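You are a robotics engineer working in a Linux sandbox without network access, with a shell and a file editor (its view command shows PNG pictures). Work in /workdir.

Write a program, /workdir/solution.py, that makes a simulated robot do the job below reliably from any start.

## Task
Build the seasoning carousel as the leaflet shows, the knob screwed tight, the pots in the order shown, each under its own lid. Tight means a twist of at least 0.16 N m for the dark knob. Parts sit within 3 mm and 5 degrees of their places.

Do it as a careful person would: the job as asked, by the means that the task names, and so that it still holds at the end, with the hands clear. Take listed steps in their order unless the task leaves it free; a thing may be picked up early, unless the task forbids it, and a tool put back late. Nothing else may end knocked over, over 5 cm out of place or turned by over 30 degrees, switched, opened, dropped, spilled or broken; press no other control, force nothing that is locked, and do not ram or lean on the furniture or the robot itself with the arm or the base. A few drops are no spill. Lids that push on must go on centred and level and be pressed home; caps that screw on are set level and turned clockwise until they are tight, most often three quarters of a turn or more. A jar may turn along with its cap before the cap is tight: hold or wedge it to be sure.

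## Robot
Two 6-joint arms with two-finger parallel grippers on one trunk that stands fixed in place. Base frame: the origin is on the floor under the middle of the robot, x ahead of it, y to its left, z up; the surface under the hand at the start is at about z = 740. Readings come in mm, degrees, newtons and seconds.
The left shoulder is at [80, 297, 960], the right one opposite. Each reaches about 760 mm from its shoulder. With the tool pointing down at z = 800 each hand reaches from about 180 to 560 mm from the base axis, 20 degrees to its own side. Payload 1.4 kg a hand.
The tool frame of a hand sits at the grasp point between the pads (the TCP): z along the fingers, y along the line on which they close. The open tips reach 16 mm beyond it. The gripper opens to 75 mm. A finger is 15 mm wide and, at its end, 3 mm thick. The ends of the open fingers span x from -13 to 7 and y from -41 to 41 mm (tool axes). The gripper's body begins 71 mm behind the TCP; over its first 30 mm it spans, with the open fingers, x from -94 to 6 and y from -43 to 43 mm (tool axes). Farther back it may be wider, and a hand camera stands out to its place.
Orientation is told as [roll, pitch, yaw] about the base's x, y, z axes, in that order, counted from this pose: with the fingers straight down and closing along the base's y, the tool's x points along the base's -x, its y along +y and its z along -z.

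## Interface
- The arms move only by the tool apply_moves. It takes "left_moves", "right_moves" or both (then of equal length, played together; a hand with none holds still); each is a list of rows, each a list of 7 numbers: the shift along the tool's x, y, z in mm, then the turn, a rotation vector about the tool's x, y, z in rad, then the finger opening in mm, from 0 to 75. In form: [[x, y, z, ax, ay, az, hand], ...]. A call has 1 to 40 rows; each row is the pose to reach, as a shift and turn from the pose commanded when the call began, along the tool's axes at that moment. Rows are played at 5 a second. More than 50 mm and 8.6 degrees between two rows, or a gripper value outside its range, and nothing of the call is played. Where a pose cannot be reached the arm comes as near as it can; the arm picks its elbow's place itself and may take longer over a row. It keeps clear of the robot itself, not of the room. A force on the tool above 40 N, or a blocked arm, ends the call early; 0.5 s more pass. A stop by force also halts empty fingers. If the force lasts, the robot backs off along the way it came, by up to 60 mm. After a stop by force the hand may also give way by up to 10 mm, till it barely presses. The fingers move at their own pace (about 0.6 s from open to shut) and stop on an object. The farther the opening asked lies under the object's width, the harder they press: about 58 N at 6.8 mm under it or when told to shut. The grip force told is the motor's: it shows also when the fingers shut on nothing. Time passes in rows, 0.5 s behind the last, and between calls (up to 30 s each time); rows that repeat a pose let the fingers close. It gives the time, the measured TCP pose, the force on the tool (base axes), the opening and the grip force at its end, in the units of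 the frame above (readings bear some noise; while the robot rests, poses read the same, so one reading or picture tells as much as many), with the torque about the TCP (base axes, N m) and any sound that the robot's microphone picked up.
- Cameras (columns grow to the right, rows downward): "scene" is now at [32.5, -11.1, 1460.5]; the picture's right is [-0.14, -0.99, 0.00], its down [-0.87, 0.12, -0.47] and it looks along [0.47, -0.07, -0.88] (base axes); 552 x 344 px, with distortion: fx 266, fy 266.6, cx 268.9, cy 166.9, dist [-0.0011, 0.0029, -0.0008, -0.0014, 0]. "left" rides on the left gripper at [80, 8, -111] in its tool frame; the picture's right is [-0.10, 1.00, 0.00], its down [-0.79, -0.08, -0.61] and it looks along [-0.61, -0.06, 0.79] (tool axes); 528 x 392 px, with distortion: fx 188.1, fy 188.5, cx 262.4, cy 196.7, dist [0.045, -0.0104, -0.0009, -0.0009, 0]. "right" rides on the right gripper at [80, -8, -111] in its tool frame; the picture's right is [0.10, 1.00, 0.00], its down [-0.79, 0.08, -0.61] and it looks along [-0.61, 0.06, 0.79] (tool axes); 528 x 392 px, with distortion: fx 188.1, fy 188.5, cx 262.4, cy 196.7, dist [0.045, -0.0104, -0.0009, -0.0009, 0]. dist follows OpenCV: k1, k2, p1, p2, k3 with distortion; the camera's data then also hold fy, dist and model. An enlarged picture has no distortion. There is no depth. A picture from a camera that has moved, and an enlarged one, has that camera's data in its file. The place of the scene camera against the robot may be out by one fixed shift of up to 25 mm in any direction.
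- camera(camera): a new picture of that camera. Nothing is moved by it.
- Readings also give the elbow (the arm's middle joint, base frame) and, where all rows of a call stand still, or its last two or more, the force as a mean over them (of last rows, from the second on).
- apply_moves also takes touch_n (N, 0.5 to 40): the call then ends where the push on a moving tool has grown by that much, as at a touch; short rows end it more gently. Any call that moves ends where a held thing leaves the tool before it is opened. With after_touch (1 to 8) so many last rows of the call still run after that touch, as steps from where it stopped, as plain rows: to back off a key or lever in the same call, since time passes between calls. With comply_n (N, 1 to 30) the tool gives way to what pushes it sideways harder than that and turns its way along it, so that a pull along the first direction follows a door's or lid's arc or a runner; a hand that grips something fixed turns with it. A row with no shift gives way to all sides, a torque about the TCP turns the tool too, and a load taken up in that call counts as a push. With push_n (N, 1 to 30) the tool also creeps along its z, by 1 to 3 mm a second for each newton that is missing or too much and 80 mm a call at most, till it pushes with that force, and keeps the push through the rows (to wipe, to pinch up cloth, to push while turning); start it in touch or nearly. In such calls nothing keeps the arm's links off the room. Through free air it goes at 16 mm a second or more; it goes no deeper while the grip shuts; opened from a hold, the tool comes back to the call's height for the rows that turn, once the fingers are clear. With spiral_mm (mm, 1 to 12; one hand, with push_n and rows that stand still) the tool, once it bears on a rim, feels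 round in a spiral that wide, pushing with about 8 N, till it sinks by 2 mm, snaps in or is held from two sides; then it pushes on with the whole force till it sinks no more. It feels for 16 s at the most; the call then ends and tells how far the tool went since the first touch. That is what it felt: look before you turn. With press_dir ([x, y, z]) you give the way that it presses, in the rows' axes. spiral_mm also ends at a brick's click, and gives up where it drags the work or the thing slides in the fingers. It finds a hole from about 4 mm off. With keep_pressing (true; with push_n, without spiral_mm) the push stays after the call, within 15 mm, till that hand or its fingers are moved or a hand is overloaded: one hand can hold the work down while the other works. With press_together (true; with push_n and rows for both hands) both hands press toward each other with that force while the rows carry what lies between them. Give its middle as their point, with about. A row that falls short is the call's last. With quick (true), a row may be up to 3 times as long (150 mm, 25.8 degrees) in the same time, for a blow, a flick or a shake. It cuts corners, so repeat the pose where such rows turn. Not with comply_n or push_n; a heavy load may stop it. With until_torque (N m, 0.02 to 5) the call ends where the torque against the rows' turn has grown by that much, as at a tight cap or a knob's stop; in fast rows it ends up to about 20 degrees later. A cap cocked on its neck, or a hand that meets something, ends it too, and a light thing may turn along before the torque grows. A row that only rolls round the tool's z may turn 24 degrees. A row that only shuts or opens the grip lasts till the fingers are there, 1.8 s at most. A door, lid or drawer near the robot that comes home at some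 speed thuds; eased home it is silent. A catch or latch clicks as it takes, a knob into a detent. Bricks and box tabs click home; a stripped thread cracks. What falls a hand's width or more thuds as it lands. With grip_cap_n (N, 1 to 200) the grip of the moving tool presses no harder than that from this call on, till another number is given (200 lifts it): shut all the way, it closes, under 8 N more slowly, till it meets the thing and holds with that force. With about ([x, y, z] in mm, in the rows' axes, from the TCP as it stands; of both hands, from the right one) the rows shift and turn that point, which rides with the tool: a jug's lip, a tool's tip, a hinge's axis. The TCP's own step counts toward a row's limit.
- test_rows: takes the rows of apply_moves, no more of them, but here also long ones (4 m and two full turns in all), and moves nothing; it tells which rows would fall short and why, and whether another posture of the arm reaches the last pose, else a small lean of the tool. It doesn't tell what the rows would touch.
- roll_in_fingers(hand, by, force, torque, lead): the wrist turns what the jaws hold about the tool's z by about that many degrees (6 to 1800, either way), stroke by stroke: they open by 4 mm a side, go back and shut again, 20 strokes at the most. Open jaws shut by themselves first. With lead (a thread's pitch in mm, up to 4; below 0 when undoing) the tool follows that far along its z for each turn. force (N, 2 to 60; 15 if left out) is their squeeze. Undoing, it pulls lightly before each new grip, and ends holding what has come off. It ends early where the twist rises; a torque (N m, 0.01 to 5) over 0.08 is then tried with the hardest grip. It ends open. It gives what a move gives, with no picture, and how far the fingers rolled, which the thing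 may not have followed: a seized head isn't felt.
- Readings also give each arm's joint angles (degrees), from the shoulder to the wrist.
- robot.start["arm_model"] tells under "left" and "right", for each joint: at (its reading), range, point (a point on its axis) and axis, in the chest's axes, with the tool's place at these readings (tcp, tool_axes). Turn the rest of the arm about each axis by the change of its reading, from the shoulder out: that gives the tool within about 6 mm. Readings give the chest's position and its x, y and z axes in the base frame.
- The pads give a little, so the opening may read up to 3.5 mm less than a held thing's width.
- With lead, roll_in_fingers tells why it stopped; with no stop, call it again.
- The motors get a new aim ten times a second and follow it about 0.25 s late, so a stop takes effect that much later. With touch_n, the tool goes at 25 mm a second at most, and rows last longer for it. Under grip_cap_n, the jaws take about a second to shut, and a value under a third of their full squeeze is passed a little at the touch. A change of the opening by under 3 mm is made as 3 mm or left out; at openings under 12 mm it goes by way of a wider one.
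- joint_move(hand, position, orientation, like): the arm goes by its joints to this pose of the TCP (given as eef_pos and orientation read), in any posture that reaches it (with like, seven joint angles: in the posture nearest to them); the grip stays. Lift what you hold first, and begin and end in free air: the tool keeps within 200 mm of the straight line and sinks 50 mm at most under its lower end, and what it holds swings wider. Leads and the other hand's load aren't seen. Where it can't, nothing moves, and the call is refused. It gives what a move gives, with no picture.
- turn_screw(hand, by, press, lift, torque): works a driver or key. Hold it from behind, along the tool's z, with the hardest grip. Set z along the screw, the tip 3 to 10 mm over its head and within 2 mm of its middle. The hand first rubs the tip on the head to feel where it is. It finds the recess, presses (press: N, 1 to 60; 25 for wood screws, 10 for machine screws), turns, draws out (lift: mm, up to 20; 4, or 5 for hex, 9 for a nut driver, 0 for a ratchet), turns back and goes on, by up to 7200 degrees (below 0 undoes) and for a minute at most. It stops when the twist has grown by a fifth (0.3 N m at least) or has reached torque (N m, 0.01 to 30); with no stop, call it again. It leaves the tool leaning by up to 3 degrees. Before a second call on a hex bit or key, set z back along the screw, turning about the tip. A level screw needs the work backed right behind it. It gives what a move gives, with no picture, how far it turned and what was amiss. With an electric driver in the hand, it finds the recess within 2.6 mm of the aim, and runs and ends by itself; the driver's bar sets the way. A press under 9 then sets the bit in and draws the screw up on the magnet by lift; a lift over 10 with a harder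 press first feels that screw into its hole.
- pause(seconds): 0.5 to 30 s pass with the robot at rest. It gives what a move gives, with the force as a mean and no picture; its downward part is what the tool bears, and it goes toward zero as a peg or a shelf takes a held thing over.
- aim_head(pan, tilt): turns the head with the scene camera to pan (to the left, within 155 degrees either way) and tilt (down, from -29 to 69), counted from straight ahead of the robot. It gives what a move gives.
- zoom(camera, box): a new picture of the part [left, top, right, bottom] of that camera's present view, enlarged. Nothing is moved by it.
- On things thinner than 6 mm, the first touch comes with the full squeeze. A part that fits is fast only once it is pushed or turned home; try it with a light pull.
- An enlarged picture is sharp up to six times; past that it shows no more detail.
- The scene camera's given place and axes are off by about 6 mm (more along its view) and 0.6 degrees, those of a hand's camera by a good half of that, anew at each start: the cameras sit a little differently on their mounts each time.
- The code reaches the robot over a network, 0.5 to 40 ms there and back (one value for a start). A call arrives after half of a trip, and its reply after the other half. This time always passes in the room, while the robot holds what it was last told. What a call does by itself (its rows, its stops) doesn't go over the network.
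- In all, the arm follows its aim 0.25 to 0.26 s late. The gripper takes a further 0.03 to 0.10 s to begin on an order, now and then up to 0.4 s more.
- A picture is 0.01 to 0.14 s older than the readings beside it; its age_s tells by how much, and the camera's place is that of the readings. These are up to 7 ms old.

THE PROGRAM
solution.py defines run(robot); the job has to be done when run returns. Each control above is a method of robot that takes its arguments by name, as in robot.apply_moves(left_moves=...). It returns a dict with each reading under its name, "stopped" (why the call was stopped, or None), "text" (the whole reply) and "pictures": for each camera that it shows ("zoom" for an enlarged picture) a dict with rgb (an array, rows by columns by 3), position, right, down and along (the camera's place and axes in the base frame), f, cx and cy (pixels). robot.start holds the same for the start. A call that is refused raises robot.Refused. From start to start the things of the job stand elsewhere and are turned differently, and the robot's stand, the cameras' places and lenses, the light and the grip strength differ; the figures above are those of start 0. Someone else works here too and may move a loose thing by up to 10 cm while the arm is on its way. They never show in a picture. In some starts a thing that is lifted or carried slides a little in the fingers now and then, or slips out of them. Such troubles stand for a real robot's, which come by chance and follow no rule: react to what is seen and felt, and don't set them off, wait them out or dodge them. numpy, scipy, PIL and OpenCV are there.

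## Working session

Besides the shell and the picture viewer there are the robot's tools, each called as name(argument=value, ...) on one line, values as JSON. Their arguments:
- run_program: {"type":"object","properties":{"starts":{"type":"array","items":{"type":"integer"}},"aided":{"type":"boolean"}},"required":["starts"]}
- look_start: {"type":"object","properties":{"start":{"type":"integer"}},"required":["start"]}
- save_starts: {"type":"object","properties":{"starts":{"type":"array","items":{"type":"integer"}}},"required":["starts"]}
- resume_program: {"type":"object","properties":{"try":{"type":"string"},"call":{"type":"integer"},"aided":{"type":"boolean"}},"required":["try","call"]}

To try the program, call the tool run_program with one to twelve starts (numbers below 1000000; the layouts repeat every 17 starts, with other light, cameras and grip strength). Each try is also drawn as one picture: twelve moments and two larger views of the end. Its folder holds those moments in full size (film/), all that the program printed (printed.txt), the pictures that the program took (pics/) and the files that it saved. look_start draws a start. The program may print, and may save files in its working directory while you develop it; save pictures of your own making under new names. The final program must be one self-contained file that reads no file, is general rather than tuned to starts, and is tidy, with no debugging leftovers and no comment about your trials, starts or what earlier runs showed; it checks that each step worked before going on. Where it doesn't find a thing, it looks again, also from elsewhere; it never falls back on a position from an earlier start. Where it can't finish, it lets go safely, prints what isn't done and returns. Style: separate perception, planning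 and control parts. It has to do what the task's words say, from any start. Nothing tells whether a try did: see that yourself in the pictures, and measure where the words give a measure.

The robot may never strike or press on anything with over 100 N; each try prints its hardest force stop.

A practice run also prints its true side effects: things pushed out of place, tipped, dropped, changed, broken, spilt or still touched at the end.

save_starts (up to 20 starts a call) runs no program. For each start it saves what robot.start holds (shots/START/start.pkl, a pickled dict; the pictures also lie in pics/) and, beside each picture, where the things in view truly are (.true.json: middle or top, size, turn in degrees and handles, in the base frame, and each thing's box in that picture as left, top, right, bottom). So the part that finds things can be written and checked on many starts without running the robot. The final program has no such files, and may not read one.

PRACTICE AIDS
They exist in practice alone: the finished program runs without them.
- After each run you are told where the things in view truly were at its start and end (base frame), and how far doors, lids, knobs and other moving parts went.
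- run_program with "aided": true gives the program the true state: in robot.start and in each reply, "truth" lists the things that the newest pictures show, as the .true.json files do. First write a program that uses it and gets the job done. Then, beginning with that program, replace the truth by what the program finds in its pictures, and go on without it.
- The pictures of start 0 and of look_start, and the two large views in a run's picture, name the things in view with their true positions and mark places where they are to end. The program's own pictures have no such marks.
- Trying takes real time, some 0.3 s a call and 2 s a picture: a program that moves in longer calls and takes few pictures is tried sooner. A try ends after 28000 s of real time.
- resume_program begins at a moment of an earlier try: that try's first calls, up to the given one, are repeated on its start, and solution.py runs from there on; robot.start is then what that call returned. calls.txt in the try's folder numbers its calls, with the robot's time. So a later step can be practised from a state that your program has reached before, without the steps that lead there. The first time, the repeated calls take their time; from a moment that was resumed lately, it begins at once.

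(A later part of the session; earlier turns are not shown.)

```bash
cd /workdir && cat src/d_model.py; cat dev/hooks.py; cat dev/slip.py
```

```text
# =====================================================================================
# Perception: where the hands truly are, and things that have slipped, spun or been pushed
# =====================================================================================

class ArmModel:
    """Where a hand truly is for given joint readings, learnt from what its camera sees.

    A Kalman filter over the joints' offsets, gains and sag under weight, the place of the
    arm's foot, a fixed error of the tool, and a last bit that holds near one posture only.
    """

    OFFSET, GAIN, SAG, FOOT, TOOL, NEAR = (slice(k, k + 6) for k in range(0, 36, 6))
    SPREAD = np.r_[[3 * DEG] * 6, [0.01] * 6, np.array([0, 0.2, 0.2, 0.5, 0.5, 0.5]) * DEG,
                   [12.0] * 3, [1 * DEG] * 3, [1.0] * 3, [0.4 * DEG] * 3, [0.8] * 3, [0.12 * DEG] * 3]
    MIDDLE = np.radians([15, 30, 85, 45, 90, 0])
    YAW_PLAY = 0.15 * DEG

    def __init__(self, kinematics):
        self.kinematics = kinematics
        self.state, self.covariance = np.zeros(36), np.diag(self.SPREAD ** 2)
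        self.last, self.load = self.MIDDLE, 0.0

    def torques(self, joints, own=1.0):
        """The weight's torque about each joint in N m, from the load and rough masses of the arm's own links."""
        points, axes = self.kinematics.skeleton(joints)
        tool = self.kinematics.forward(joints)
        shoulder, elbow, pitch, swing = (points[..., k, :] for k in (1, 2, 3, 4))
        gripper, pads = tool[..., :3, :] @ (-44, 0, -90, 1), tool[..., :3, 3]
        torques = np.zeros(joints.shape)
        for centre, mass, joint in (((shoulder + elbow) / 2, 1.4 * own, 1), ((elbow + pitch) / 2, own, 2),
                                    (pitch, 0.45 * own, 2), (swing, 0.4 * own, 3),
                                    (gripper, 0.7 * own, 5), (pads, self.load, 5)):
            about = (axes * np.cross(centre[..., None, :] - points, -UP)).sum(axis=-1)
            torques[..., :joint + 1] += mass * 9.81e-3 * about[..., :joint + 1]
        return torques

    def _bend(self, joints):
        state = self.state
        return state[self.OFFSET] + state[self.GAIN] * (joints - self.MIDDLE) + state[self.SAG] * self.torques(joints)

    def _ends(self):
        hub = pose(self.kinematics.points[0])
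        return (nudged(hub, self.state[self.FOOT]) @ inverse(hub),
                nudged(np.eye(4), self.state[self.TOOL] + self.state[self.NEAR]))

    def tool(self, joints):
        foot, tip = self._ends()
        return foot @ self.kinematics.forward(joints + self._bend(joints)) @ tip

    def skeleton(self, joints):
        return apply(self._ends()[0], self.kinematics.skeleton(joints + self._bend(joints))[0])

    def joints(self, tool):
        """The readings at which the hand truly has a pose, and how far they are from any end of travel."""
        foot, tip = self._ends()
        true = self.kinematics.solve(inverse(foot) @ tool @ inverse(tip))
        joints = true - self._bend(true - self._bend(true - self.state[self.OFFSET]))
        return joints, np.minimum(self.kinematics.slack(joints), self.kinematics.slack(true) + 2 * DEG)

    def _sensitivity(self, joints):
        """How the tool moves, along its own axes, with each of the filter's values."""
        true = joints + self._bend(joints)
        tool = self.kinematics.forward(true)
        own = np.kron(np.eye(2), tool[:3, :3].T)
        by_joint = own @ self.kinematics.jacobian(true)
        by_foot = own @ np.block([[np.eye(3), np.cross(np.eye(3), tool[:3, 3] - self.kinematics.points[0]).T],
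                                  [np.zeros((3, 3)), np.eye(3)]])
        return np.hstack([by_joint, by_joint * (joints - self.MIDDLE), by_joint * self.torques(joints), by_foot,
                          np.eye(6), np.eye(6)])

    def _fade(self, joints):
        """The filter after a move from the last look's posture, which leaves less of what held there."""
        keep = np.ones(36)
        keep[self.NEAR] = 0.9 * np.exp(-np.linalg.norm(joints - self.last) / 0.4)
        covariance = self.covariance * np.outer(keep, keep) + np.diag((1 - keep ** 2) * self.SPREAD ** 2)
        if abs(joints[0] - self.last[0]) > 0.05 * DEG:
            play = self._sensitivity(joints)[:, 0] * self.YAW_PLAY
            covariance[self.NEAR, self.NEAR] += np.outer(play, play)
        return self.state * keep, covariance

    def spread(self, joints):
        """The covariance of the tool's pose at a posture."""
        sensitivity = self._sensitivity(joints)
        return sensitivity @ self._fade(joints)[1] @ sensitivity.T

    def loosen(self):
        """Allows for a hand that is much farther from its expected place than it should be."""
        self.covariance[self.NEAR, self.NEAR] += np.diag(np.square([5.0] * 3 + [1.2 * DEG] * 3))

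    def arrive(self, joints):
        self.state, self.covariance = self._fade(joints)
        self.last = joints

    def learn(self, joints, tool, spread):
        """Takes over the tool's pose and its covariance, as fitted with this model's own as the prior."""
        sensitivity = self._sensitivity(joints)
        before = sensitivity @ self.covariance @ sensitivity.T
        gain = self.covariance @ sensitivity.T @ np.linalg.inv(before)
        for _ in range(3):
            self.state = self.state + gain @ twist_between(self.tool(joints), tool)
        self.covariance = self.covariance - gain @ (before - spread) @ gain.T


def calibrate_mount(view, tool, opening):
    """Sets a hand camera's place against its own fingers; tells whether their edges were found."""
    fingers = [Body(pose((0, side * opening / 2, 0)), tool) for side in (-1, 1)]
    for side, finger in zip((-1, 1), fingers):
        finger.shape = Shape(lines=FINGER_EDGES * [1, side, 1])
    points, directions = (np.vstack(part) for part in zip(*(visible_outline(view, f, []) for f in fingers)))
    eye, across = view.camera.pose, np.arange(-9, 9.1, 0.75)
    shifts = np.array(list(itertools.product(across, across, np.arange(-15, 15.1, 3))))
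    motions = np.tile(np.eye(4), (len(shifts), 1, 1))
    motions[:, :3, 3] = -shifts @ eye[:3, :3].T
    before = view.camera.local
    view.camera.local = before @ pose(shifts[edge_scores(view, points, directions, motions).argmax()])
    found = Fit([view], fingers, {view.camera: [4, 4, 6] + [0.2 * DEG] * 3}, []).agreement() > 0.65
    if not found:
        view.camera.local = before
    return found


def search_turn(view, bodies, span):
    """The turn about the camera, by up to a span, that best lays the bodies' edges on the picture's."""
    points, directions = (np.vstack(part) for part in zip(*(visible_outline(view, body, [], 8.0) for body in bodies)))
    if len(points) < 30:
        return np.eye(4)
    some = np.linspace(0, len(points) - 1, 200).astype(int)
    eye, best = view.camera.pose, np.zeros(3)
    for reach, steps in ((span, np.array([0.8, 0.8, 2.0]) * DEG), (1.2 * DEG, np.array([0.3, 0.3, 0.6]) * DEG)):
        turns = best + np.array(list(itertools.product(*(np.arange(-reach, reach + 1e-6, step) for step in steps))))
        motions = np.array([eye @ pose(axes=rotation(turn)) @ inverse(eye) for turn in turns])
        k = edge_scores(view, points[some], directions[some], motions).argmax()
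        best = turns[k]
    return inverse(motions[k])


def search_motions(views, body, things, motions, sizes):
    """Moves a body, with all that it carries, by a motion that fits the pictures clearly better than those of size 1.

    Tells whether there was one.
    """
    riders, totals, count = [other for other in things if body in other.lineage()], 0.0, 0
    for view in views:
        points, directions = (np.vstack(part) for part in zip(*(visible_outline(view, one, things) for one in riders)))
        if len(points):
            some = slice(None, None, len(points) * len(motions) // 3_000_000 + 1)
            totals = totals + len(points) * edge_scores(view, points[some], directions[some], motions)
            count += len(points)
    scores = totals / max(count, 1) - 0.02 * np.sqrt(sizes)
    better = count > 12 and scores.max() > scores[sizes <= 1].max() + 0.05
    if better:
        note("searched", body.name, "%.2f %.2f" % (scores.max(), scores[sizes <= 1].max()), "%.1f" % sizes[scores.argmax()])  # dbg
        body.local = body.local @ inverse(body.pose) @ motions[scores.argmax()] @ body.pose
    return better


def search_spin(views, body, things):
    """Finds how far the cage or the platter has spun on the bush."""
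    turns = np.linspace(-0.5, 0.5, 61) * body.shape.period
    motions = np.array([turned(np.eye(4), UP * turn, body.position) for turn in turns])
    return search_motions(views, body, things, motions, np.abs(turns) / (3 * DEG))


def search_shift(views, body, things):
    """Finds how far a thing was pushed over the table."""
    steps = np.arange(-130.0, 131.0, 2.0)
    shifts = np.array(list(itertools.product(steps, steps, [0.0])))
    return search_motions(views, body, things, np.array([pose(s) for s in shifts]), np.linalg.norm(shifts, axis=1) / 3)


def search_slip(views, part, things):
    """Finds how far a held part has slid down and swung between the pads."""
    tool, size, steps = part.parent.pose, max(part.shape.radius, part.shape.height), np.arange(-14.0, 15.0)
    shifts = np.array(list(itertools.product(steps, [0.0], steps))) @ tool[:3, :3].T
    shifts = shifts[np.linalg.norm(shifts[:, :2], axis=1) < 3 - 0.4 * shifts[:, 2]]
    swings = np.zeros(1) if part.shape.sphere else steps[::2] / size
    turns = np.array([turned(np.eye(4), swing * tool[:3, 1], apply(tool, PAD_MIDDLE)) for swing in swings])
    motions = (np.array([pose(shift) for shift in shifts])[:, None] @ turns).reshape(-1, 4, 4)
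    sizes = np.hypot(np.linalg.norm(shifts, axis=1)[:, None], swings * size).ravel() / 2.5
    places = motions @ part.pose
    tips = ((apply(tool, FINGER[[0, 2]])[:, None] - places[:, :3, 3]) * places[:, :3, 2]).sum(axis=-1).min(axis=0)
    pinched = (tips < part.shape.height - 2) | (sizes <= 1)
    return search_motions(views, part, things, motions[pinched], sizes[pinched])


def search_cocking(views, part, things):
    """Finds how a pot or a lid leans that has one side up on the rim of its seat."""
    motions, sizes = [np.eye(4)], [0.0]
    for tilt, (x, y) in itertools.product(np.arange(6, 31, 4) * DEG, ring(1, 18)):
        high = np.array([x, y, 0.0])
        tilted = turned(np.eye(4), tilt * np.cross(high, UP), part.position + 7 * UP - 21 * high)
        for out, up in itertools.product(np.arange(-2, 11, 1.5), np.arange(-4.5, 3.1, 1.5)):
            motions.append(shifted(tilted, out * high + up * UP))
            sizes.append(tilt / (3 * DEG))
    return search_motions(views, part, things, np.array(motions), np.array(sizes))


def search_lean(view, part, things):
    """Finds how a part leans that was taken to lie flat, but has one side up on something."""
    radius, middle = part.shape.radius, apply(part.pose, UP * part.shape.height / 2)
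    sight = view.camera.position - middle
    steps = np.arange(-3, 4) * (1.2 + radius / 45)
    spins = np.array([-3, 0, 3]) * DEG if part.shape.period else [0.0]
    motions, sizes = [np.eye(4)], [0.0]
    for tilt, (x, y), spin in itertools.product(np.arange(5, 26, 5) * DEG, ring(1, 12), spins):
        tilted = turned(np.eye(4), (tilt * x, tilt * y, spin), middle)
        tilted = shifted(tilted, sight / sight[2] * radius * np.sin(tilt))
        motions += [shifted(tilted, (*shift, 0)) for shift in itertools.product(steps, steps)]
        sizes += [tilt / (3 * DEG)] * len(steps) ** 2
    return search_motions([view], part, things, np.array(motions), np.array(sizes))


def fit_with_search(fitted, things, part):
    """Makes a fit, and tries whether a part has slipped in the fingers or sits cocked on its seat.

    That is taken only if its edges then agree clearly better.
    """
    fit = fitted()
    seated = part in fit.loose and part.parent in things
    if part not in fit.loose or part.parent is None or seated and part.kind not in ("pot", "lid"):
        return fit
    places = {body: body.local for body in fit.loose}
    part.local = fit.start[fit.loose.index(part)]
    if (search_cocking if seated else search_slip)(fit.views, part, things):
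        found = part.local
        fit.undo()
        part.local = found
        other = fitted()
        note("slip", "%.0f -> %.0f of %d" % (fit.votes(part, part.parent), other.votes(part, part.parent), fit.samples.get(part, 0)), twist_between(places[part], part.local) / np.r_[1, 1, 1, DEG, DEG, DEG])  # dbg
        if other.votes(part, part.parent) > fit.votes(part, part.parent) + 6 + 0.03 * fit.samples.get(part, 0):
            return other
    for body, local in places.items():
        body.local = local
    return fit


# ---- dev hooks
import pickle, time, base64, zlib, traceback, io
np.set_printoptions(precision=2, suppress=True, linewidth=250)
class DEV: robot=None; n=0; log=None; stop=None; saved=None; calls=0; pics=0
class Counting:
    def __init__(s, robot): s._r=robot; s.start=robot.start; s.Refused=robot.Refused; s.t=robot.start.get('time_s',0)
    def __getattr__(s, n):
        f=getattr(s._r,n)
        def g(**k):
            r=f(**k); DEV.calls+=1; DEV.pics+=len(r.get('pictures') or {}); s.t=r.get('time_s',s.t)
            odd=[l for l in r.get('text','').split('\n') if n not in('camera','zoom') and not l.startswith(('left_','right_','chest','head pan','time_s','left joints allow','right joints allow','stopped','stops so far'))]
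            if odd: note('SOUND',odd)
            return r
        return g
def note(*a, level=1):
    line='%4d %6.1f '%(DEV.calls,DEV.robot.t)+' '.join(str(x) for x in a)
    DEV.log.write(('#  ' if level>1 else '')+line+'\n'); DEV.log.flush()
def record(*a):
    with open('moves.pkl','ab') as f: pickle.dump(a,f)
def describe(R): return '%d/%d'%(round(np.arctan2(R[0,1],R[1,1])/-DEG),round(np.arcsin(-R[2,0])/DEG))
def show(v, bodies, name):
    scale=1.0 if name=='survey' else 1.5
    im=(255*(v.image/255.)**.7).astype(np.uint8)[...,::-1].copy()
    im[v.covered>0,0]=np.minimum(im[v.covered>0,0].astype(int)+40,255)
    im=cv2.resize(im,None,fx=scale,fy=scale,interpolation=cv2.INTER_CUBIC)
    for b in bodies:
        P,_=visible_outline(v,b,bodies,4)
        for x,y in v.pixels(P): cv2.circle(im,(int(((x+.5)*scale-.5)*16),int(((y+.5)*scale-.5)*16)),13,(255,0,255),-1,cv2.LINE_AA,4)
    tag='%04d%s'%(DEV.calls,'' if v.camera.parent else 's')
    cv2.putText(im,tag,(5,18),0,.6,(0,255,255),2)
    cv2.imwrite('o_%s.jpg'%tag,im,[cv2.IMWRITE_JPEG_QUALITY,88])
CLASSES={}
class P(pickle.Pickler):
    def persistent_id(s,o):
        if o is DEV.robot: return 'robot'
        if isinstance(o,type) and globals().get(o.__name__) is o: return 'class:'+o.__name__
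        if isinstance(o,Shape):
            for k,v in SHAPES.items():
                if v is o: return 'shape:'+k
    def reducer_override(s,o):
        if isinstance(o,View):
            d=dict(o.__dict__);d['image']=d['image'].astype(np.uint8) if s.images and d['image'] is not None else None;d['_edges']=None
            if not s.images: d['covered']=None
            return (type(o).__new__ if False else object.__new__,(type(o),),d)
        return NotImplemented
class U(pickle.Unpickler):
    def persistent_load(s,p): return DEV.robot if p=='robot' else SHAPES[p[6:]] if p.startswith('shape:') else globals()[p[6:]]
def pack(o,images=False):
    f=io.BytesIO();p=P(f,4);p.images=images;p.dump(o);return zlib.compress(f.getvalue(),1)
def unpack(b): return U(io.BytesIO(zlib.decompress(b))).load()
def strip(job):
    for a in job.arms: a.reply={k:v for k,v in a.reply.items() if k not in('pictures','truth')}
def dump(job,arm,views,loose):
    strip(job);open('d_%04d.bin'%DEV.calls,'wb').write(pack((job,arm,views,loose),True))
def checkpoint(job):
    strip(job);open('c_%04d.bin'%DEV.calls,'wb').write(pack((job,DEV.calls)));note('checkpoint',level=2)
    if DEV.stop and DEV.stop(job): raise SystemExit
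_run=run
def run(robot):
    DEV.robot=Counting(robot);DEV.log=open('log.txt','w');t=time.process_time()
    try:
        if DEV.saved:
            job,DEV.calls=unpack(base64.b64decode(DEV.saved));DEV.job=job;job.build()
        else: _run(DEV.robot)
    except SystemExit: pass
    except Exception:
        note(traceback.format_exc());print(traceback.format_exc()[-400:])
    print('calls',DEV.calls,'pics',DEV.pics,'cpu %.0f'%(time.process_time()-t))
# practice only: lets go of carried parts now and then
DEV.rng=None; DEV.drop=None
DEV.odds={'bush':.3,'cage':.35,'ball':.15,'platter':.35,'knob':.4,'pot':.3,'lid':.4}
_approach=Hands.approach
def approach(self,arm,goal):
    if DEV.rng is None: DEV.rng=np.random.default_rng(int(abs(arm.robot.start['left_eef_pos'][0])*10)+DEV.calls)
    for other in self.arms:
        if other is not arm: other.park(self.world.things)
    if arm.holds and np.linalg.norm(goal[:3,3]-arm.tool.position)>40 and DEV.rng.random()<DEV.odds[arm.held.kind]: DEV.drop=arm
    _approach(self,arm,goal)
Hands.approach=approach
def apply_moves(s,**k):
    g=Counting.__getattr__(s,'apply_moves'); arm=DEV.drop
    if not arm: return g(**k)
    DEV.drop=None; key=arm.hand+'_moves'; rows=k[key]; grip=rows[0][6]
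    n=int(DEV.rng.integers(4,max(len(rows)-1,5)))
    rows=[list(r) for r in (rows+[rows[-1]]*3)[:n+2]]
    for r in rows[n-1:]: r[6]=min(arm.opening+9,75)
    g(**{key:rows}); r=g(**{key:[[0]*6+[grip]]*3})
    note('INJECTED',arm.held.name,'row %d of %d'%(n,len(k[key])),r[arm.hand+'_eef_pos'])
    r['stopped']='the held thing left the tool'; return r
Counting.apply_moves=apply_moves
Job.SETBACKS=26
```

```bash
cd /workdir && cat src/e_plan.py
```

```text
# =====================================================================================
# Planning: which hand takes a part, how it holds it, and by which way it goes
# =====================================================================================

# width between the pads; height of the fingertips over the part's foot, as a rule and for a hand that leans far out;
# height over its seat at which it enters; how far off its middle may be there; and its mass in kg
Handling = collections.namedtuple("Handling", "width tip high entry tolerance mass")
HANDLING = {
    "bush": Handling(20.0, 33.0, 43.0, 73.0, 1.0, 0.12),
    "cage": Handling(32.0, 9.5, 12.0, 48.0, 0.8, 0.11),
    "ball": Handling(20.0, 2.0, 4.5, 12.0, 1.5, 0.03),
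    "platter": Handling(42.0, 12.0, 17.0, 33.0, 0.8, 0.35),
    "knob": Handling(29.0, 12.0, 21.0, 11.0, 0.8, 0.04),
    "pot": Handling(45.0, 22.0, 31.0, 6.5, 0.9, 0.06),
    "lid": Handling(15.0, 16.3, 18.0, 6.5, 1.0, 0.02),
}
PLATFORM = (182.0, 470.0, 853.0)  # the front, half width and top of the space that the robot's own body takes
FLOOR = TABLE + 34  # a hand on its way stays over small things that may have been moved since they were seen
MIDDLE = np.array([380.0, 0.0, TABLE])  # both hands reach this well
FINGER_ROOM = 9.0
DIP = 9 * DEG  # a lid goes in with its far edge dipped
BRIM = 8.0  # the height of a lid's brim
TOPPLING = 65 * DEG  # let go at this tilt, a lid falls on its foot
SHORT = {"lid": 2.5, "knob": 1.8}  # how far short of its seat a part begins to go in: a soft arm gives way outward
AZIMUTHS = np.arange(-180, 180, 10) * DEG
LEANS = np.arange(-12, 70, 3) * DEG
AXES = np.array([[leaning(azimuth, lean) for lean in LEANS] for azimuth in AZIMUTHS])
# A ball may also be taken with the hand rolled, which lifts the camera off the table and reaches farther.
ROLLED = np.hstack([AXES[:, LEANS > 52 * DEG] @ rotation(UP * roll * DEG) for roll in (-36, -28, 28, 36)])
# A fallen part may be pinched across its axis from any side; these are along its own axes.
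ALL_ROUND = np.array([[leaning(azimuth, lean * DEG) for lean in range(-180, 180, 3)] for azimuth in AZIMUTHS])

# A hand, the tool's axes with which it picks the part and those with which it sets it down, and where.
Move = collections.namedtuple("Move", "cost arm part pick put seat")


def grasp_poses(kind, position, axes):
    """Tool poses with given axes (any array of them) that pinch a part standing at a position.

    A hand that leans far out pinches higher and with the ends of its pads, to keep its camera off the table.
    """
    sine, slope, cosine = -axes[..., 2, 0], np.abs(axes[..., 2, 1]), -axes[..., 2, 2]
    handling, far = HANDLING[kind], np.clip((np.arcsin(np.hypot(sine, slope)) - 42 * DEG) / (12 * DEG), 0, 1)
    pinched, along = 8 - 2.5 * far, 1.5 * sine + 1.5 * far
    depth = np.minimum(16 - (pinched - (7 - along) * np.abs(sine) - slope * handling.width / 2) / cosine, 13)
    height = handling.tip + far * (handling.high - handling.tip) + pinched
    tools = np.tile(np.eye(4), axes.shape[:-2] + (1, 1))
    tools[..., :3, :3] = axes
    tools[..., :3, 3] = (position + UP * height[..., None] - axes[..., 0] * along[..., None]
                         - axes[..., 2] * depth[..., None])
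    return tools


def turning_grasps(part, axes):
    """Tool poses with given axes that pinch a part however it lies: near its top if they come from that side."""
    axis, half = part.pose[:3, 2], part.shape.height / 2
    height = half + (half - 7) * np.clip(-2 * axes[..., 2] @ axis, 0, 1)
    if part.kind == "lid":
        height = np.full_like(height, BRIM)
    tools = np.tile(np.eye(4), axes.shape[:-2] + (1, 1))
    tools[..., :3, :3] = axes
    tools[..., :3, 3] = part.position + axis * height[..., None] - 11 * axes[..., 2]
    return tools


def picking_poses(part, axes):
    """Tool poses with given axes that take a part; if it stands askew, they lean with it."""
    if part.fallen:
        return turning_grasps(part, axes)
    askew = turned(np.eye(4), np.cross(UP, part.pose[:3, 2]), part.position)
    return askew @ grasp_poses(part.kind, part.position, axes)


def width_of(part):
    """The width between the pads that hold a part; an upturned lid is taken across its brim."""
    return 2 * part.shape.radius if part.kind == "lid" and part.fallen else HANDLING[part.kind].width


def between_pads(place):
    """A part's pose in the tool's frame once the jaws have centred it and set it square to them."""
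    axis = place[:3, 2]
    middle = place[:3, 3] + axis * ((PAD_MIDDLE - place[:3, 3]) @ axis)
    return turned(shifted(place, (0, -middle[1], 0)), np.cross(axis, axis * (1, 0, 1)), middle * (1, 0, 1))


def opening_for(part, axes):
    """How wide the jaws open to take a part: less if they slope, as one finger then comes near the table."""
    return round(width_of(part) + 2 * FINGER_ROOM * (1 - np.abs(axes[..., 2, 1]).max()))


def placing_pose(part, seat, axes):
    """The tool pose, with axes near the given ones, at which a held part stands level on a seat."""
    tool, shape = pose(axes=axes), part.shape
    if not shape.sphere:
        axis = seat.pose[:3, 2] if seat.fallen else UP
        tool = turned(tool, np.cross((tool @ part.local)[:3, 2], axis), np.zeros(3))
    if part.kind == "platter" and seat.parent:
        tool = turned(tool, UP * wrap(yaw_of(seat.pose) - yaw_of(tool @ part.local), shape.period), np.zeros(3))
    return shifted(tool, seat.position + UP * shape.sphere - apply(tool @ part.local, UP * shape.sphere))


def dips(seat):
    return seat.kind == "lid" and seat.parent is not None


def entering_pose(part, seat, axes):
    """The placing pose as a part begins to go in."""
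    tool = placing_pose(part, seat, axes)
    jaws = tool[:3, 1]
    if dips(seat):
        tool = shifted(turned(tool, DIP * jaws, seat.position), 3 * UP)
    return shifted(tool, SHORT.get(seat.kind, 0.0) * np.cross(UP, jaws)) if seat.parent else tool


@functools.lru_cache(maxsize=None)
def hand_cloud(hand, opening, spacing):
    """Points all over the hand, along the tool's axes."""
    pieces = hand_pieces(hand, opening)
    points = np.vstack([np.linspace(a, b, int(np.linalg.norm(a - b) / spacing) + 2)
                        for piece in pieces for a, b in itertools.combinations(piece, 2)])
    return np.vstack(pieces + [points[np.unique(np.round(points / spacing), axis=0, return_index=True)[1]]])


def clearance(hand, opening, tools, things):
    """For each tool pose, the room round the hand as a share of the room that it should have."""
    cloud = hand_cloud(hand, opening, 9.0)
    wanted = np.clip(5 + 0.07 * (16 - cloud[:, 2]), 5, 12)
    points = cloud @ tools[:, :3, :3].transpose(0, 2, 1) + tools[:, None, :3, 3]
    points[..., 2] += 5 * (cloud[:, 2] > 0)
    which, index = np.nonzero(points[..., 2] < TABLE + 115)
    points = points[which, index]
    room = points[:, 2] - TABLE
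    for body in things:
        place, reach = body.pose, max(body.shape.radius, body.shape.height) + 15
        x, y = place[:2, 3]
        near = np.flatnonzero((np.abs(points[:, 0] - x) < reach) & (np.abs(points[:, 1] - y) < reach))
        if len(near):
            room[near] = np.minimum(room[near], body.shape.distance(apply(inverse(place), points[near])))
    result = np.ones(len(tools))
    np.minimum.at(result, which, room / wanted[index])
    return result


def platform_lift(arm, cloud, joints, margin):
    """How far the hand must rise, at each of some postures, to keep a margin from the robot's own platform."""
    tools = arm.kinematics.forward(joints)
    x, y, z = np.moveaxis(cloud @ tools[:, :3, :3].transpose(0, 2, 1) + tools[:, None, :3, 3], -1, 0)
    over = (x < PLATFORM[0] + margin) & (np.abs(y) < PLATFORM[1] + margin)
    return np.maximum((PLATFORM[2] + margin - z) * over, 0).max(axis=1, initial=0)


def shortfall(value, wanted):
    return np.maximum(1 - value / wanted, 0) ** 2


def pose_costs(arm, part, tools, things, rise, care):
    """How awkward each tool pose is, with a straight rise above it; infinite where it can't be had.

    Care weighs the want of precision in an arm that is stretched out.
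    """
    joints, slack = arm.model.joints(tools)
    above = tools.copy()
    above[..., 2, 3] += rise
    risen, risen_slack = arm.model.joints(above)
    slack = np.minimum(slack, risen_slack + 3 * DEG)
    able = slack > 3 * DEG
    opening, room = opening_for(part, tools), np.zeros(able.shape)
    near = able & (tools[..., 0, 3] < PLATFORM[0] + 220)
    cramped = np.zeros(able.shape)
    for margin in (4, 10, 18):
        cramped[near] += platform_lift(arm, hand_cloud(arm.hand, opening, 14.0), joints[near], margin) > 0
    able &= cramped < 3
    room[able] = clearance(arm.hand, opening, tools[able], things)
    bend = np.minimum(arm.kinematics.bend(joints), arm.kinematics.bend(risen))
    lean = np.arcsin(-tools[..., 2, 0])
    costs = (4 * shortfall(slack, 25 * DEG) + 16 * care * shortfall(bend, 48 * DEG) + 25 * shortfall(bend, 30 * DEG)
             + 12 * shortfall(room, 1) + cramped ** 2
             + ((lean - 15 * DEG) / (45 * DEG)) ** 2 + 0.3 * (joints[..., 5] / (90 * DEG)) ** 2)
    return np.where(able & (room > 0.15), costs, np.inf)


def cheapest(moves):
    return min((move for move in moves if np.isfinite(move.cost)), key=lambda move: move.cost, default=None)


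class Planner:
    """Chooses among hands, grasps and stops on the way, for the things as they stand now."""

    RELAY = 3.0

    def __init__(self, arms, world, things=None):
        self.arms, self.world, self.things, self.tables = arms, world, things or world.things, {}
        self.carousel = Body(world.base.pose, kind="carousel")

    def _pick_costs(self, arm, part):
        def costs_of(axes):
            return pose_costs(arm, part, picking_poses(part, axes), self.things, 50.0, 0.3)
        costs = costs_of(AXES)
        if part.shape.sphere and costs.min() > self.RELAY:
            return np.hstack([AXES, ROLLED]), np.hstack([costs, costs_of(ROLLED)])
        return AXES, costs

    def _put_costs(self, arm, part, seat):
        axes, things = AXES, [body for body in self.things if body is not part] + [seat]
        if part.kind == "platter":
            axes = rotation(UP * (yaw_of(seat.pose) - yaw_of(part.pose))) @ axes
        tools = grasp_poses(part.kind, seat.position + UP * release_height(part.kind, seat), axes)
        costs = pose_costs(arm, part, tools, things, 50 + entry_height(seat), 2.5 if seat.parent else 0.3)
        if dips(seat):
            steps = round(DIP / (LEANS[1] - LEANS[0]))
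            costs = np.maximum(costs, np.pad(costs, ((0, 0), (steps, 0)), constant_values=np.inf)[:, :-steps])
        return axes, costs

    def _turning_costs(self, arm, part, spot):
        axes, things = spot.pose[:3, :3] @ ALL_ROUND, [body for body in self.things if body is not part] + [spot]
        from_above = (axes[..., 2, 2] < -0.3) & (np.abs(axes[..., 2, 1]) < 0.53)
        costs = np.full(from_above.shape, np.inf)
        costs[from_above] = pose_costs(arm, part, turning_grasps(spot, axes[from_above]), things, 50.0, 0.3)
        return axes, costs

    def _costs(self, arm, part, spot):
        """The tool's axes and their costs, by azimuth and lean, for holding a part where it is or on a seat."""
        if (arm, spot) not in self.tables:
            self.tables[arm, spot] = (self._turning_costs(arm, part, spot) if part.fallen else
                                      self._pick_costs(arm, part) if spot is part else self._put_costs(arm, part, spot))
        return self.tables[arm, spot]

    def _direct(self, arm, part, start, seat):
        (pick_axes, pick), (put_axes, put) = self._costs(arm, part, start), self._costs(arm, part, seat)
        if part.shape.sphere:
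            a, b = (np.unravel_index(costs.argmin(), costs.shape) for costs in (pick, put))
            return Move(pick[a] + put[b], arm, part, pick_axes[a], put_axes[b], seat)
        total = pick[:, None] + put[None]
        if part.kind == "platter" and seat.parent and start.parent is None:
            total[np.abs(wrap(AZIMUTHS[:, None] - AZIMUTHS, part.shape.period)) > DEG] = np.inf
        a, b, lean = np.unravel_index(total.argmin(), total.shape)
        return Move(total[a, b, lean], arm, part, pick_axes[a, lean], put_axes[b, lean], seat)

    def _best(self, part, start, seat):
        return min((self._direct(arm, part, start, seat) for arm in self.arms), key=lambda move: move.cost)

    def _ease(self, part, spot=None):
        """The cost of the best grasp of a part, where it is or on another spot."""
        return min(self._costs(arm, part, spot or part)[1].min() for arm in self.arms)

    def free_spots(self, part, near, count):
        """Roomy places for a part where the table is known to be, near a point and apart from one another."""
        grid = itertools.product(np.arange(230.0 + part.shape.radius, 700, 15), np.arange(-600.0, 601, 15))
        spots = np.array([(*spot, TABLE) for spot in grid if cv2.pointPolygonTest(self.world.ground, spot, False) > 0])
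        room = np.min([np.linalg.norm(spots[:, :2] - body.position[:2], axis=1) - body.shape.radius
                       for body in [*self.things, self.carousel] if body is not part], axis=0) - part.shape.radius
        costs = np.where(room > 15, np.linalg.norm(spots - near, axis=1) + 3 * np.maximum(55 - room, 0), np.inf)
        chosen = []
        while len(chosen) < count and np.isfinite(costs.min()):
            spot = spots[costs.argmin()]
            chosen.append(Body(upright(spot, yaw_of(part.pose)), kind=part.kind))
            costs[np.linalg.norm(spots - spot, axis=1) < 60] = np.inf
        return chosen

    def _by_way_of(self, part, stops, seats):
        """The best first move of two that bring a part to one of some seats, with the cost of both."""
        def onward(stop):
            return min((self._best(part, stop, seat).cost for seat in seats), default=np.inf) + self.RELAY
        moves = [self._best(part, part, stop) for stop in stops]
        return [move._replace(cost=move.cost + onward(move.seat)) for move in moves if np.isfinite(move.cost)]

    def next_move(self, parts, seats):
        """The best move that brings one of some like parts to one of some seats, or else nearer to it."""
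        moves = [self._best(part, part, seat) for part in parts for seat in seats]
        if min(move.cost for move in moves) > self.RELAY:
            part = min(parts, key=self._ease)
            moves += self._by_way_of(part, self.free_spots(part, MIDDLE, 5), seats)
        return cheapest(moves)

    def righting(self, part):
        """The best move that stands a fallen part up on the table, or else lays it so that the next one can."""
        def tilted(tilt):
            return [Body(lying(part.shape, spot.position, heading, tilt), kind=part.kind)
                    for spot in spots[::2] for heading in AZIMUTHS[::3]]
        spots = [spot for y in (-200, 0, 200) for spot in self.free_spots(part, MIDDLE + (0, y, 0), 2)]
        seats = tilted(TOPPLING) if part.kind == "lid" else spots
        move = cheapest(self._best(part, part, seat) for seat in seats)
        if move and move.cost < self.RELAY:
            return move
        return cheapest([move] * bool(move) + self._by_way_of(part, tilted(FALLEN[part.kind]), seats))

    def clearing(self, parts):
        """A move that takes one of some parts away from where the finished carousel would shut it in, if need be."""
        for part in parts:
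            if np.linalg.norm(part.position - self.carousel.position) < 300:
                later = Planner(self.arms, self.world, [part, self.carousel])
                loss = later._ease(part) - Planner(self.arms, self.world, [part])._ease(part)
                note("loss", part.name, "%.1f" % loss, level=2)  # dbg
                if loss > self.RELAY / 2:
                    moves = [self._best(part, part, spot) for spot in self.free_spots(part, MIDDLE, 8)]
                    move = min(moves, key=lambda move: move.cost + 2 * later._ease(part, move.seat), default=None)
                    if move and move.cost < later._ease(part) + 1:
                        return move
        return None

    def set_aside(self, move):
        """The move that sets a held part down on the table instead, with the grip that the hand has."""
        arm, part, moves = move.arm, move.part, []
        if part.fallen or move.seat.fallen:
            return move
        lean = np.abs(np.sin(LEANS) + move.put[2, 0]).argmin()
        for spot in self.free_spots(part, np.array([450.0, 200.0 * arm.side, TABLE]), 12):
            axes, costs = (table[:, lean] for table in self._costs(arm, part, spot))
            moves.append(move._replace(cost=costs.min(), put=axes[costs.argmin()], seat=spot))
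        return min(moves, key=lambda option: option.cost, default=move)

    def stroke(self, part):
        """The best hand for turning a part clockwise where it stands, and the tool's axes along one stroke."""
        options = []
        for arm, count in itertools.product(self.arms, range(4, 15)):
            axes, costs = self._costs(arm, part, part)
            worst = np.max([np.roll(costs, k, axis=0) for k in range(count + 1)], axis=0)
            first, lean = np.unravel_index(worst.argmin(), worst.shape)
            sweep = [rotation(-UP * angle) @ axes[first, lean] for angle in np.arange(10 * count + 1, step=5) * DEG]
            options.append((worst.min() + 15 / count, arm, np.array(sweep)))
        cost, arm, sweep = min(options, key=lambda option: option[0])
        return (arm, sweep) if np.isfinite(cost) else None


def entry_height(seat):
    """How far over a seat its part first meets the rim or the spindle that guides it."""
    return HANDLING[seat.kind].entry if seat.parent else 0.0


def release_height(kind, seat):
    """How far over its seat a part is let go: the fingers can't follow a ball into the cage."""
    return 11.5 if kind == "ball" and seat.parent is not None and seat.parent.kind == "cage" else 0.0


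def route(arm, goal, things, side, over):
    """Tool poses from the hand's present one to a goal: up, across just clear of all things, and down.

    It keeps a margin to their sides and one over their tops, which grows where the arm is stretched and less exact.
    It rises early and sinks late where the reach allows.
    """
    start, hub = arm.tool.pose, arm.kinematics.points[0]
    shares = np.linspace(0, 1, int(np.linalg.norm(goal[:3, 3] - start[:3, 3]) / 12) + 10)
    places = start[:3, 3] + shares[:, None] * (goal[:3, 3] - start[:3, 3])
    rays = places[:, :2] - hub[:2]
    radii, bearings = np.linalg.norm(rays, axis=1), np.arctan2(rays[:, 1], rays[:, 0])
    nearest = np.interp(shares, (0, 1), np.minimum(radii[[0, -1]], 300))
    places[:, :2] = hub[:2] + unit(rays) * np.maximum(radii, nearest)[:, None]
    ends = [upright((0, 0, 0), -bearings[k]) @ pose(axes=end[:3, :3]) for k, end in ((0, start), (-1, goal))]
    tools = np.array([upright(place, bearing) @ blend(*ends, share)
                      for place, bearing, share in zip(places, bearings, shares)])
    cloud = hand_cloud(arm.hand, 10 * np.ceil(max(arm.opening, arm.grip) / 10), 25.0)
    if arm.held:
        radius = arm.held.shape.radius
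        disc = np.vstack([ring(r, int(r / 3) + 6) for r in np.arange(radius, 0, -18)])
        cloud = np.vstack([cloud, apply(arm.held.local, np.c_[disc, np.zeros(len(disc))])])
    points = (cloud @ tools[:, :3, :3].transpose(0, 2, 1) + tools[:, None, :3, 3]).reshape(-1, 3)
    ground = np.full(len(points), FLOOR)
    for body in things:
        if body is not arm.held:
            ground = np.maximum(ground, body.summit(points, side))
    lifts = (ground + over - points[:, 2]).reshape(len(tools), -1).max(axis=1) + 0.12 * np.maximum(radii - 520, 0)
    least = places[:, 2] + np.maximum(lifts, platform_lift(arm, cloud, arm.model.joints(tools)[0], 15))
    along = np.r_[0, np.cumsum(np.linalg.norm(np.diff(places[:, :2], axis=0), axis=1) + 1.0)]
    apart = np.abs(along[:, None] - along)
    heights = (least - 1.2 * apart).max(axis=1)
    tools[:, 2, 3] = np.maximum(heights, (places[:, 2] + lifts - 0.15 * apart).max(axis=1))
    heights = np.where(arm.model.joints(tools)[1] > 2 * DEG, tools[:, 2, 3], heights)
    tools[:, 2, 3] = np.minimum(np.maximum.accumulate(heights), np.maximum.accumulate(heights[::-1])[::-1])
    return np.vstack([straight(start, tools[0]), tools, straight(tools[-1], goal)])


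def straight(start, goal):
    count = int(np.linalg.norm(goal[:3, 3] - start[:3, 3]) / 8) + 2
    return np.array([blend(start, goal, share) for share in np.linspace(0, 1, count)])
```

```bash
cd /workdir && cat src/f_control.py
```

```text
# =====================================================================================
# Control: the arms
# =====================================================================================

class Trouble(Exception):
    """A step didn't go as planned."""


class DeadEnd(Trouble):
    """Trying again wouldn't help."""


class Friction:
    """How far each joint's command must lead its reading: a bias, and a dead band on either side of it.

    Both depend on the weight that the joint bears; what is left over is learnt from move to move.
    """

    STIFFNESS = np.array([80, 80, 80, 10, 10, 10])
    BIAS = np.radians([0, -0.18, -0.04, 0, 0, 0])
    BAND, BAND_BY_WEIGHT = np.radians([[0.22, 0.2, 0.3, 0.45, 0.48, 0.36], [0, 0.078, 0.04, 0.15, 0, 0]])
    SCATTER, TOOL_SCATTER = np.radians([0.06, 0.12, 0.12, 0.18, 0.12, 0.12]), 0.9

    def __init__(self, model):
        self.model, self.state = model, np.c_[self.BIAS, np.zeros(6)]
        self.covariance = np.tile(np.diag(np.radians([0.2, 0.1]) ** 2), (6, 1, 1))

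    def lead(self, joints, sides):
        bias = self.state[:, 0] - self.model.torques(joints, 0) / self.STIFFNESS
        return bias + sides * (self.state[:, 1] + self.BAND + self.BAND_BY_WEIGHT * np.abs(self.model.torques(joints)))

    def sides(self, joints, lead):
        """Where in its dead band each joint rests, from -1 to 1."""
        middle = self.lead(joints, 0)
        return np.clip((lead - middle) / (self.lead(joints, 1) - middle), -1, 1)

    def doubt(self, bias, band=0.0):
        self.covariance += np.diag([bias ** 2, band ** 2])

    def learn(self, joints, lead, sides, moved):
        surprise = np.clip(lead - self.lead(joints, sides), -0.6 * DEG, 0.6 * DEG)
        by_shift = np.linalg.pinv(self.model.kinematics.jacobian(joints))[:, :3]
        scatter = self.SCATTER ** 2 + ((self.TOOL_SCATTER * by_shift) ** 2).sum(axis=1)
        for k in np.flatnonzero(moved):
            row = np.array([1.0, sides[k]])
            gain = self.covariance[k] @ row / (row @ self.covariance[k] @ row + scatter[k])
            self.state[k] += gain * surprise[k]
            self.covariance[k] -= np.outer(gain, row @ self.covariance[k])
        self.state[:, 1] = np.maximum(self.state[:, 1], -0.4 * self.BAND)


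class Arm:
    """One arm: keeps track of its commanded pose, and makes up for its joints' friction."""

    STILL, RATE, ROW_TIME = 0.05 * DEG, 55 * DEG, 0.2
    SUBSETS = np.array(list(itertools.product((0.0, 1.0), repeat=6)))

    def __init__(self, robot, hand):
        start = robot.start
        self.robot, self.hand, self.side = robot, hand, 1 if hand == "left" else -1
        chest = pose(start["chest position"], np.transpose(start["chest axes"]))
        self.kinematics = Kinematics(start["arm_model"][hand], chest)
        self.model = ArmModel(self.kinematics)
        self.friction = Friction(self.model)
        self.command = read_pose(start, hand)
        self.told_mount = inverse(self.command) @ camera_pose(start["pictures"][hand])
        self.sighted, self.sightings = start, 1
        self.tool = Body(self.command)
        self.camera = Body(self.told_mount, self.tool)
        self.grip, self.held, self.parked = 75.0, None, False
        self.park_pose = pose([100, 526 * self.side, 1000], leaning(80 * DEG * self.side, 0))
        self._take(start)

    def _take(self, reply):
        self.reply, self.opening = reply, reply[f"{self.hand}_grip_width"]
        self._locate(self.kinematics.read(reply, self.hand))

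    def _locate(self, joints):
        self.joints = joints
        self.model.arrive(self.joints)
        self.tool.local = self.model.tool(self.joints)

    @property
    def lead(self):
        return self.kinematics.solve(self.command) - self.joints

    @property
    def sides(self):
        return self.friction.sides(self.joints, self.lead)

    @property
    def holds(self):
        return self.held is not None and self.opening > self.grip + 3.5

    def resting(self, share=0.0):
        """The command at which the joints stay where they are, with only a share of their present push."""
        return self.kinematics.forward(self.joints + self.friction.lead(self.joints, share * self.sides))

    def set_command(self, told):
        """Goes by the joints, with the elbow up, to a pose as the robot reads it."""
        like = np.array(self.reply[f"{self.hand}_joint angles"])
        like[self.kinematics.used] = self.kinematics.solve(told) / DEG
        self._take(self.robot.joint_move(hand=self.hand, position=told[:3, 3].tolist(),
                                         orientation=orientation_of(told), like=like.tolist()))
        self.command = told

    def rest(self):
        self._take(self.robot.pause(seconds=0.7))

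    def play(self, poses, **options):
        """Plays commanded poses as rows; tells why the robot stopped them, if it did."""
        rows, before = [], self.command
        for target in poses:
            step = twist_between(before, target)
            count = int(max(np.linalg.norm(step[:3]) / 48, np.linalg.norm(step[3:]) / (8.2 * DEG))) + 1
            rows += [blend(before, target, (k + 1) / count) for k in range(count)]
            before = target
        for first in range(0, len(rows), 40):
            moves = [[*twist_between(self.command, row).tolist(), self.grip] for row in rows[first:first + 40]]
            self._take(self.robot.apply_moves(**{f"{self.hand}_moves": moves}, **options))
            self.command = rows[first + len(moves) - 1]
            stopped = self.reply["stopped"]
            if stopped or "out of reach" in self.reply["text"]:
                note("stopped", stopped, self.reply["text"][:300])  # dbg
                self.command = read_pose(self.reply, self.hand)
                self.set_command(self.resting())
            if stopped:
                return stopped
        return None

    def _commands(self, path, speed):
        """Commanded poses that take the joints along a path with a soft start and end, and the joints' last ways.

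        An elbow that is nearly straight is moved slowly and given time to come to rest.
        """
        path = np.vstack([self.joints, path])
        wanting = np.maximum(self.kinematics.LEAST_BEND - self.kinematics.bend(path[1:]), 0)
        path[1:, 1:4] += np.outer(wanting, (-0.5, 1.0, -0.5))
        tools = self.kinematics.forward(path)
        shifts = np.linalg.norm(np.diff(tools[:, :3, 3], axis=0), axis=1)
        turns = np.linalg.norm(np.diff(tools[:, :3, :3], axis=0), axis=(1, 2)) / np.sqrt(2)
        swings, bends = np.abs(np.diff(path, axis=0)), self.kinematics.bend(path)
        elbow_rates = np.maximum(np.minimum(bends[1:], bends[:-1]) - 10 * DEG, 8 * DEG)
        times = np.max([shifts / speed, turns * 300 / speed, swings.max(axis=1) / self.RATE,
                        swings[:, 2] / elbow_rates], axis=0)
        along = np.r_[0, np.cumsum(times / self.ROW_TIME + 1e-9)]
        rows = np.arange(1, int(along[-1] + 2.7) + 1)
        pace = np.cumsum(np.minimum(np.minimum(rows, rows[::-1]) / 3, 1))
        steps = np.stack([np.interp(pace / pace[-1] * along[-1], along, column) for column in path.T], axis=1)
        sides, anchor, ways = self.sides, self.joints, []
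        idle = np.ptp(path, axis=0) < self.STILL
        for joints in steps:
            moving = (np.abs(joints - anchor) > 0.2 * self.STILL) & ~idle
            sides, anchor = np.where(moving, np.sign(joints - anchor), sides), np.where(moving, joints, anchor)
            ways.append(sides)
        commands = np.where(idle, self.joints + self.lead, steps + self.friction.lead(steps, np.array(ways)))
        commands = np.clip(commands, *(self.kinematics.limits + (0.3 * DEG, -0.3 * DEG)).T)
        waits = 4 if bends[-1] < 40 * DEG else 1
        return self.kinematics.forward(np.vstack([commands] + [commands[-1]] * waits)), sides, idle

    def follow(self, path, speed, free=True):
        """Takes the joints along a path at a speed in mm/s; in free air, learns their friction from it."""
        before, self.parked = self.joints, False
        was = self.kinematics.solve(self.command)  # dbg
        poses, sides, idle = self._commands(path, speed)
        stopped = self.play(poses)
        if stopped:
            raise Trouble(f"the {self.hand} arm was stopped ({stopped})")
        if free and np.linalg.norm(self.offset(self.model.tool(np.atleast_2d(path)[-1]), PAD_MIDDLE)) > 40:
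            self.set_command(self.resting())
            raise Trouble(f"the {self.hand} arm was held up on its way")
        travel = min(np.linalg.norm(self.joints - before), 1)
        self.friction.doubt((0.03 + 0.15 * travel) * DEG, (0.005 + 0.04 * travel) * DEG)
        if free and np.allclose(self.command, poses[-1]):
            self.friction.learn(self.joints, self.lead, sides, ~idle)
        record(self.hand, self.held and self.held.kind, free, before, was, self.kinematics.solve(poses), np.atleast_2d(path)[-1], self.joints, sides, idle, self.model.torques(self.joints))  # dbg
        note("follow", self.hand, len(poses), "miss", (np.atleast_2d(path)[-1] - self.joints) / DEG, "sides", sides, "lead", self.lead / DEG, "F", self.reply[self.hand + "_force"], level=2)  # dbg

    def travel(self, tools, speed=None, free=True):
        self.follow(self.model.joints(tools)[0], speed or (150 if self.held else 210), free)

    def slide(self, goal, speed=60, free=True):
        self.travel(straight(self.tool.pose, goal), speed, free)

    def park(self, things):
        if not self.parked:
            self.travel(route(self, self.park_pose, things, 25, 30))
            self.parked = True

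    def twist(self, point):
        """The torque, in N m, with which the hand turns clockwise about the plumb line through a point."""
        lever = (self.tool.position - point) / 1000
        return (self.reply[f"{self.hand}_torque"] + np.cross(lever, self.reply[f"{self.hand}_force"]))[2]

    def aim(self, goal, point):
        """A short move toward a pose, by those joints that bring a point of the tool most surely to its place."""
        effect = self.kinematics.jacobian(self.joints, point) / np.c_[[0.5, 0.5, 1.5, 0.6 * DEG, 0.6 * DEG, 2 * DEG]]
        wanted, sides = self.model.joints(goal)[0] - self.joints, self.sides
        steps = np.linalg.pinv(effect * self.SUBSETS[:, None, :], 1e-4) @ (effect @ wanted)
        scatter = np.radians(0.06 + 0.07 * np.abs(np.sign(steps) - sides)) * self.SUBSETS
        costs = (((wanted - steps) @ effect.T) ** 2).sum(axis=1) + (scatter ** 2 @ (effect ** 2).sum(axis=0))
        steps = steps[np.where(np.abs(steps - wanted).max(axis=1) < 3 * DEG, costs, np.inf).argmin()]
        if np.abs(steps).max() > self.STILL:
            self.follow(self.joints + steps, 60)

    def offset(self, goal, point):
        """How far a point of the tool is from where it would be at a pose."""
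        return apply(self.tool.pose, point) - apply(goal, point)

    def settle(self, goal, point, tolerance, tries=3):
        for _ in range(tries):
            if np.linalg.norm(self.offset(goal, point) * (1, 1, 0.6)) < tolerance:
                break
            self.aim(goal, point)

    def set_grip(self, opening, relax=False, **options):
        """Moves the fingers; with relax, the arm first stops pressing on what it touches."""
        if relax:
            self.play([self.resting(0.6)])
        self.grip = float(np.clip(opening, 0, 75))
        self.play([self.command] * (5 if self.kinematics.bend(self.joints) < 40 * DEG else 2), **options)

    def hold(self, part):
        self.held, self.model.load = part, HANDLING[part.kind].mass if part else 0.0
        self.friction.doubt(0.1 * DEG)

    def cover(self, view, margin):
        """Marks the arm's pixels in a view."""
        pieces = hand_pieces(self.hand, self.opening)
        own = view.camera is self.camera
        for piece in pieces[:-2] if own else pieces:
            view.cover(apply(self.tool.pose, piece), margin)
        joints = self.model.skeleton(self.joints)
        for k in () if own else range(1, 5):
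            view.cover(joints[k:k + 2], 50 + margin)

    def view(self, box=None):
        """A picture of the hand's camera, or of a part of its field."""
        if box is None:
            picture = self.robot.camera(camera=self.hand)["pictures"][self.hand]
        else:
            picture = self.robot.zoom(camera=self.hand, box=box)["pictures"]["zoom"]
        if self.sighted is not self.reply:
            self.sighted, self.sightings = self.reply, self.sightings + 1
            mount = inverse(self.kinematics.forward(self.joints)) @ camera_pose(picture)
            self.told_mount = blend(self.told_mount, mount, 1 / self.sightings)
        self._locate(self.kinematics.solve(camera_pose(picture) @ inverse(self.told_mount)))
        return View(picture, self.camera)


# =====================================================================================
# Control: looking about with the head and the hands
# =====================================================================================

class Head:
    """The scene camera."""

    FOCAL = 1000.0
    STRIPS = ((0.31, 1.08), (-0.03, 0.95), (-0.37, 0.54))

    def __init__(self, robot, pan, tilt):
        self.robot = robot
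        robot.aim_head(pan=pan, tilt=tilt)
        picture = robot.camera(camera="scene")["pictures"]["scene"]
        self.camera = Body(camera_pose(picture))
        self.whole = View(picture, self.camera)

    def _zoom(self, middle, focal):
        size = np.array([self.whole.width, self.whole.height], float)
        half = size / 2 * min(self.whole.focal[0] / focal, 1)
        middle = np.clip(middle, half, size - half)
        return self.robot.zoom(camera="scene", box=np.r_[middle - half, middle + half].tolist())["pictures"]["zoom"]

    def panorama(self):
        """The table and the leaflet, put together from enlarged pictures."""
        focal, (cx, cy) = self.whole.focal[0], self.whole.centre
        width, tiles = self.whole.width * focal / self.FOCAL, []
        for down, half in self.STRIPS:
            left, right = max(cx - half * focal, 0), min(cx + half * focal, self.whole.width)
            for column in np.linspace(left + width / 2, right - width / 2, int(np.ceil((right - left) / width))):
                tiles.append(self._zoom((column, cy + down * focal), self.FOCAL))
        return View(stitch(tiles), self.camera)

    def close_up(self, point, radius):
        distance = np.linalg.norm(point - self.camera.position)
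        focal = min(0.5 * self.whole.height * distance / radius, 6 * self.whole.focal[0])
        return View(self._zoom(self.whole.pixels(point), focal), self.camera)
```

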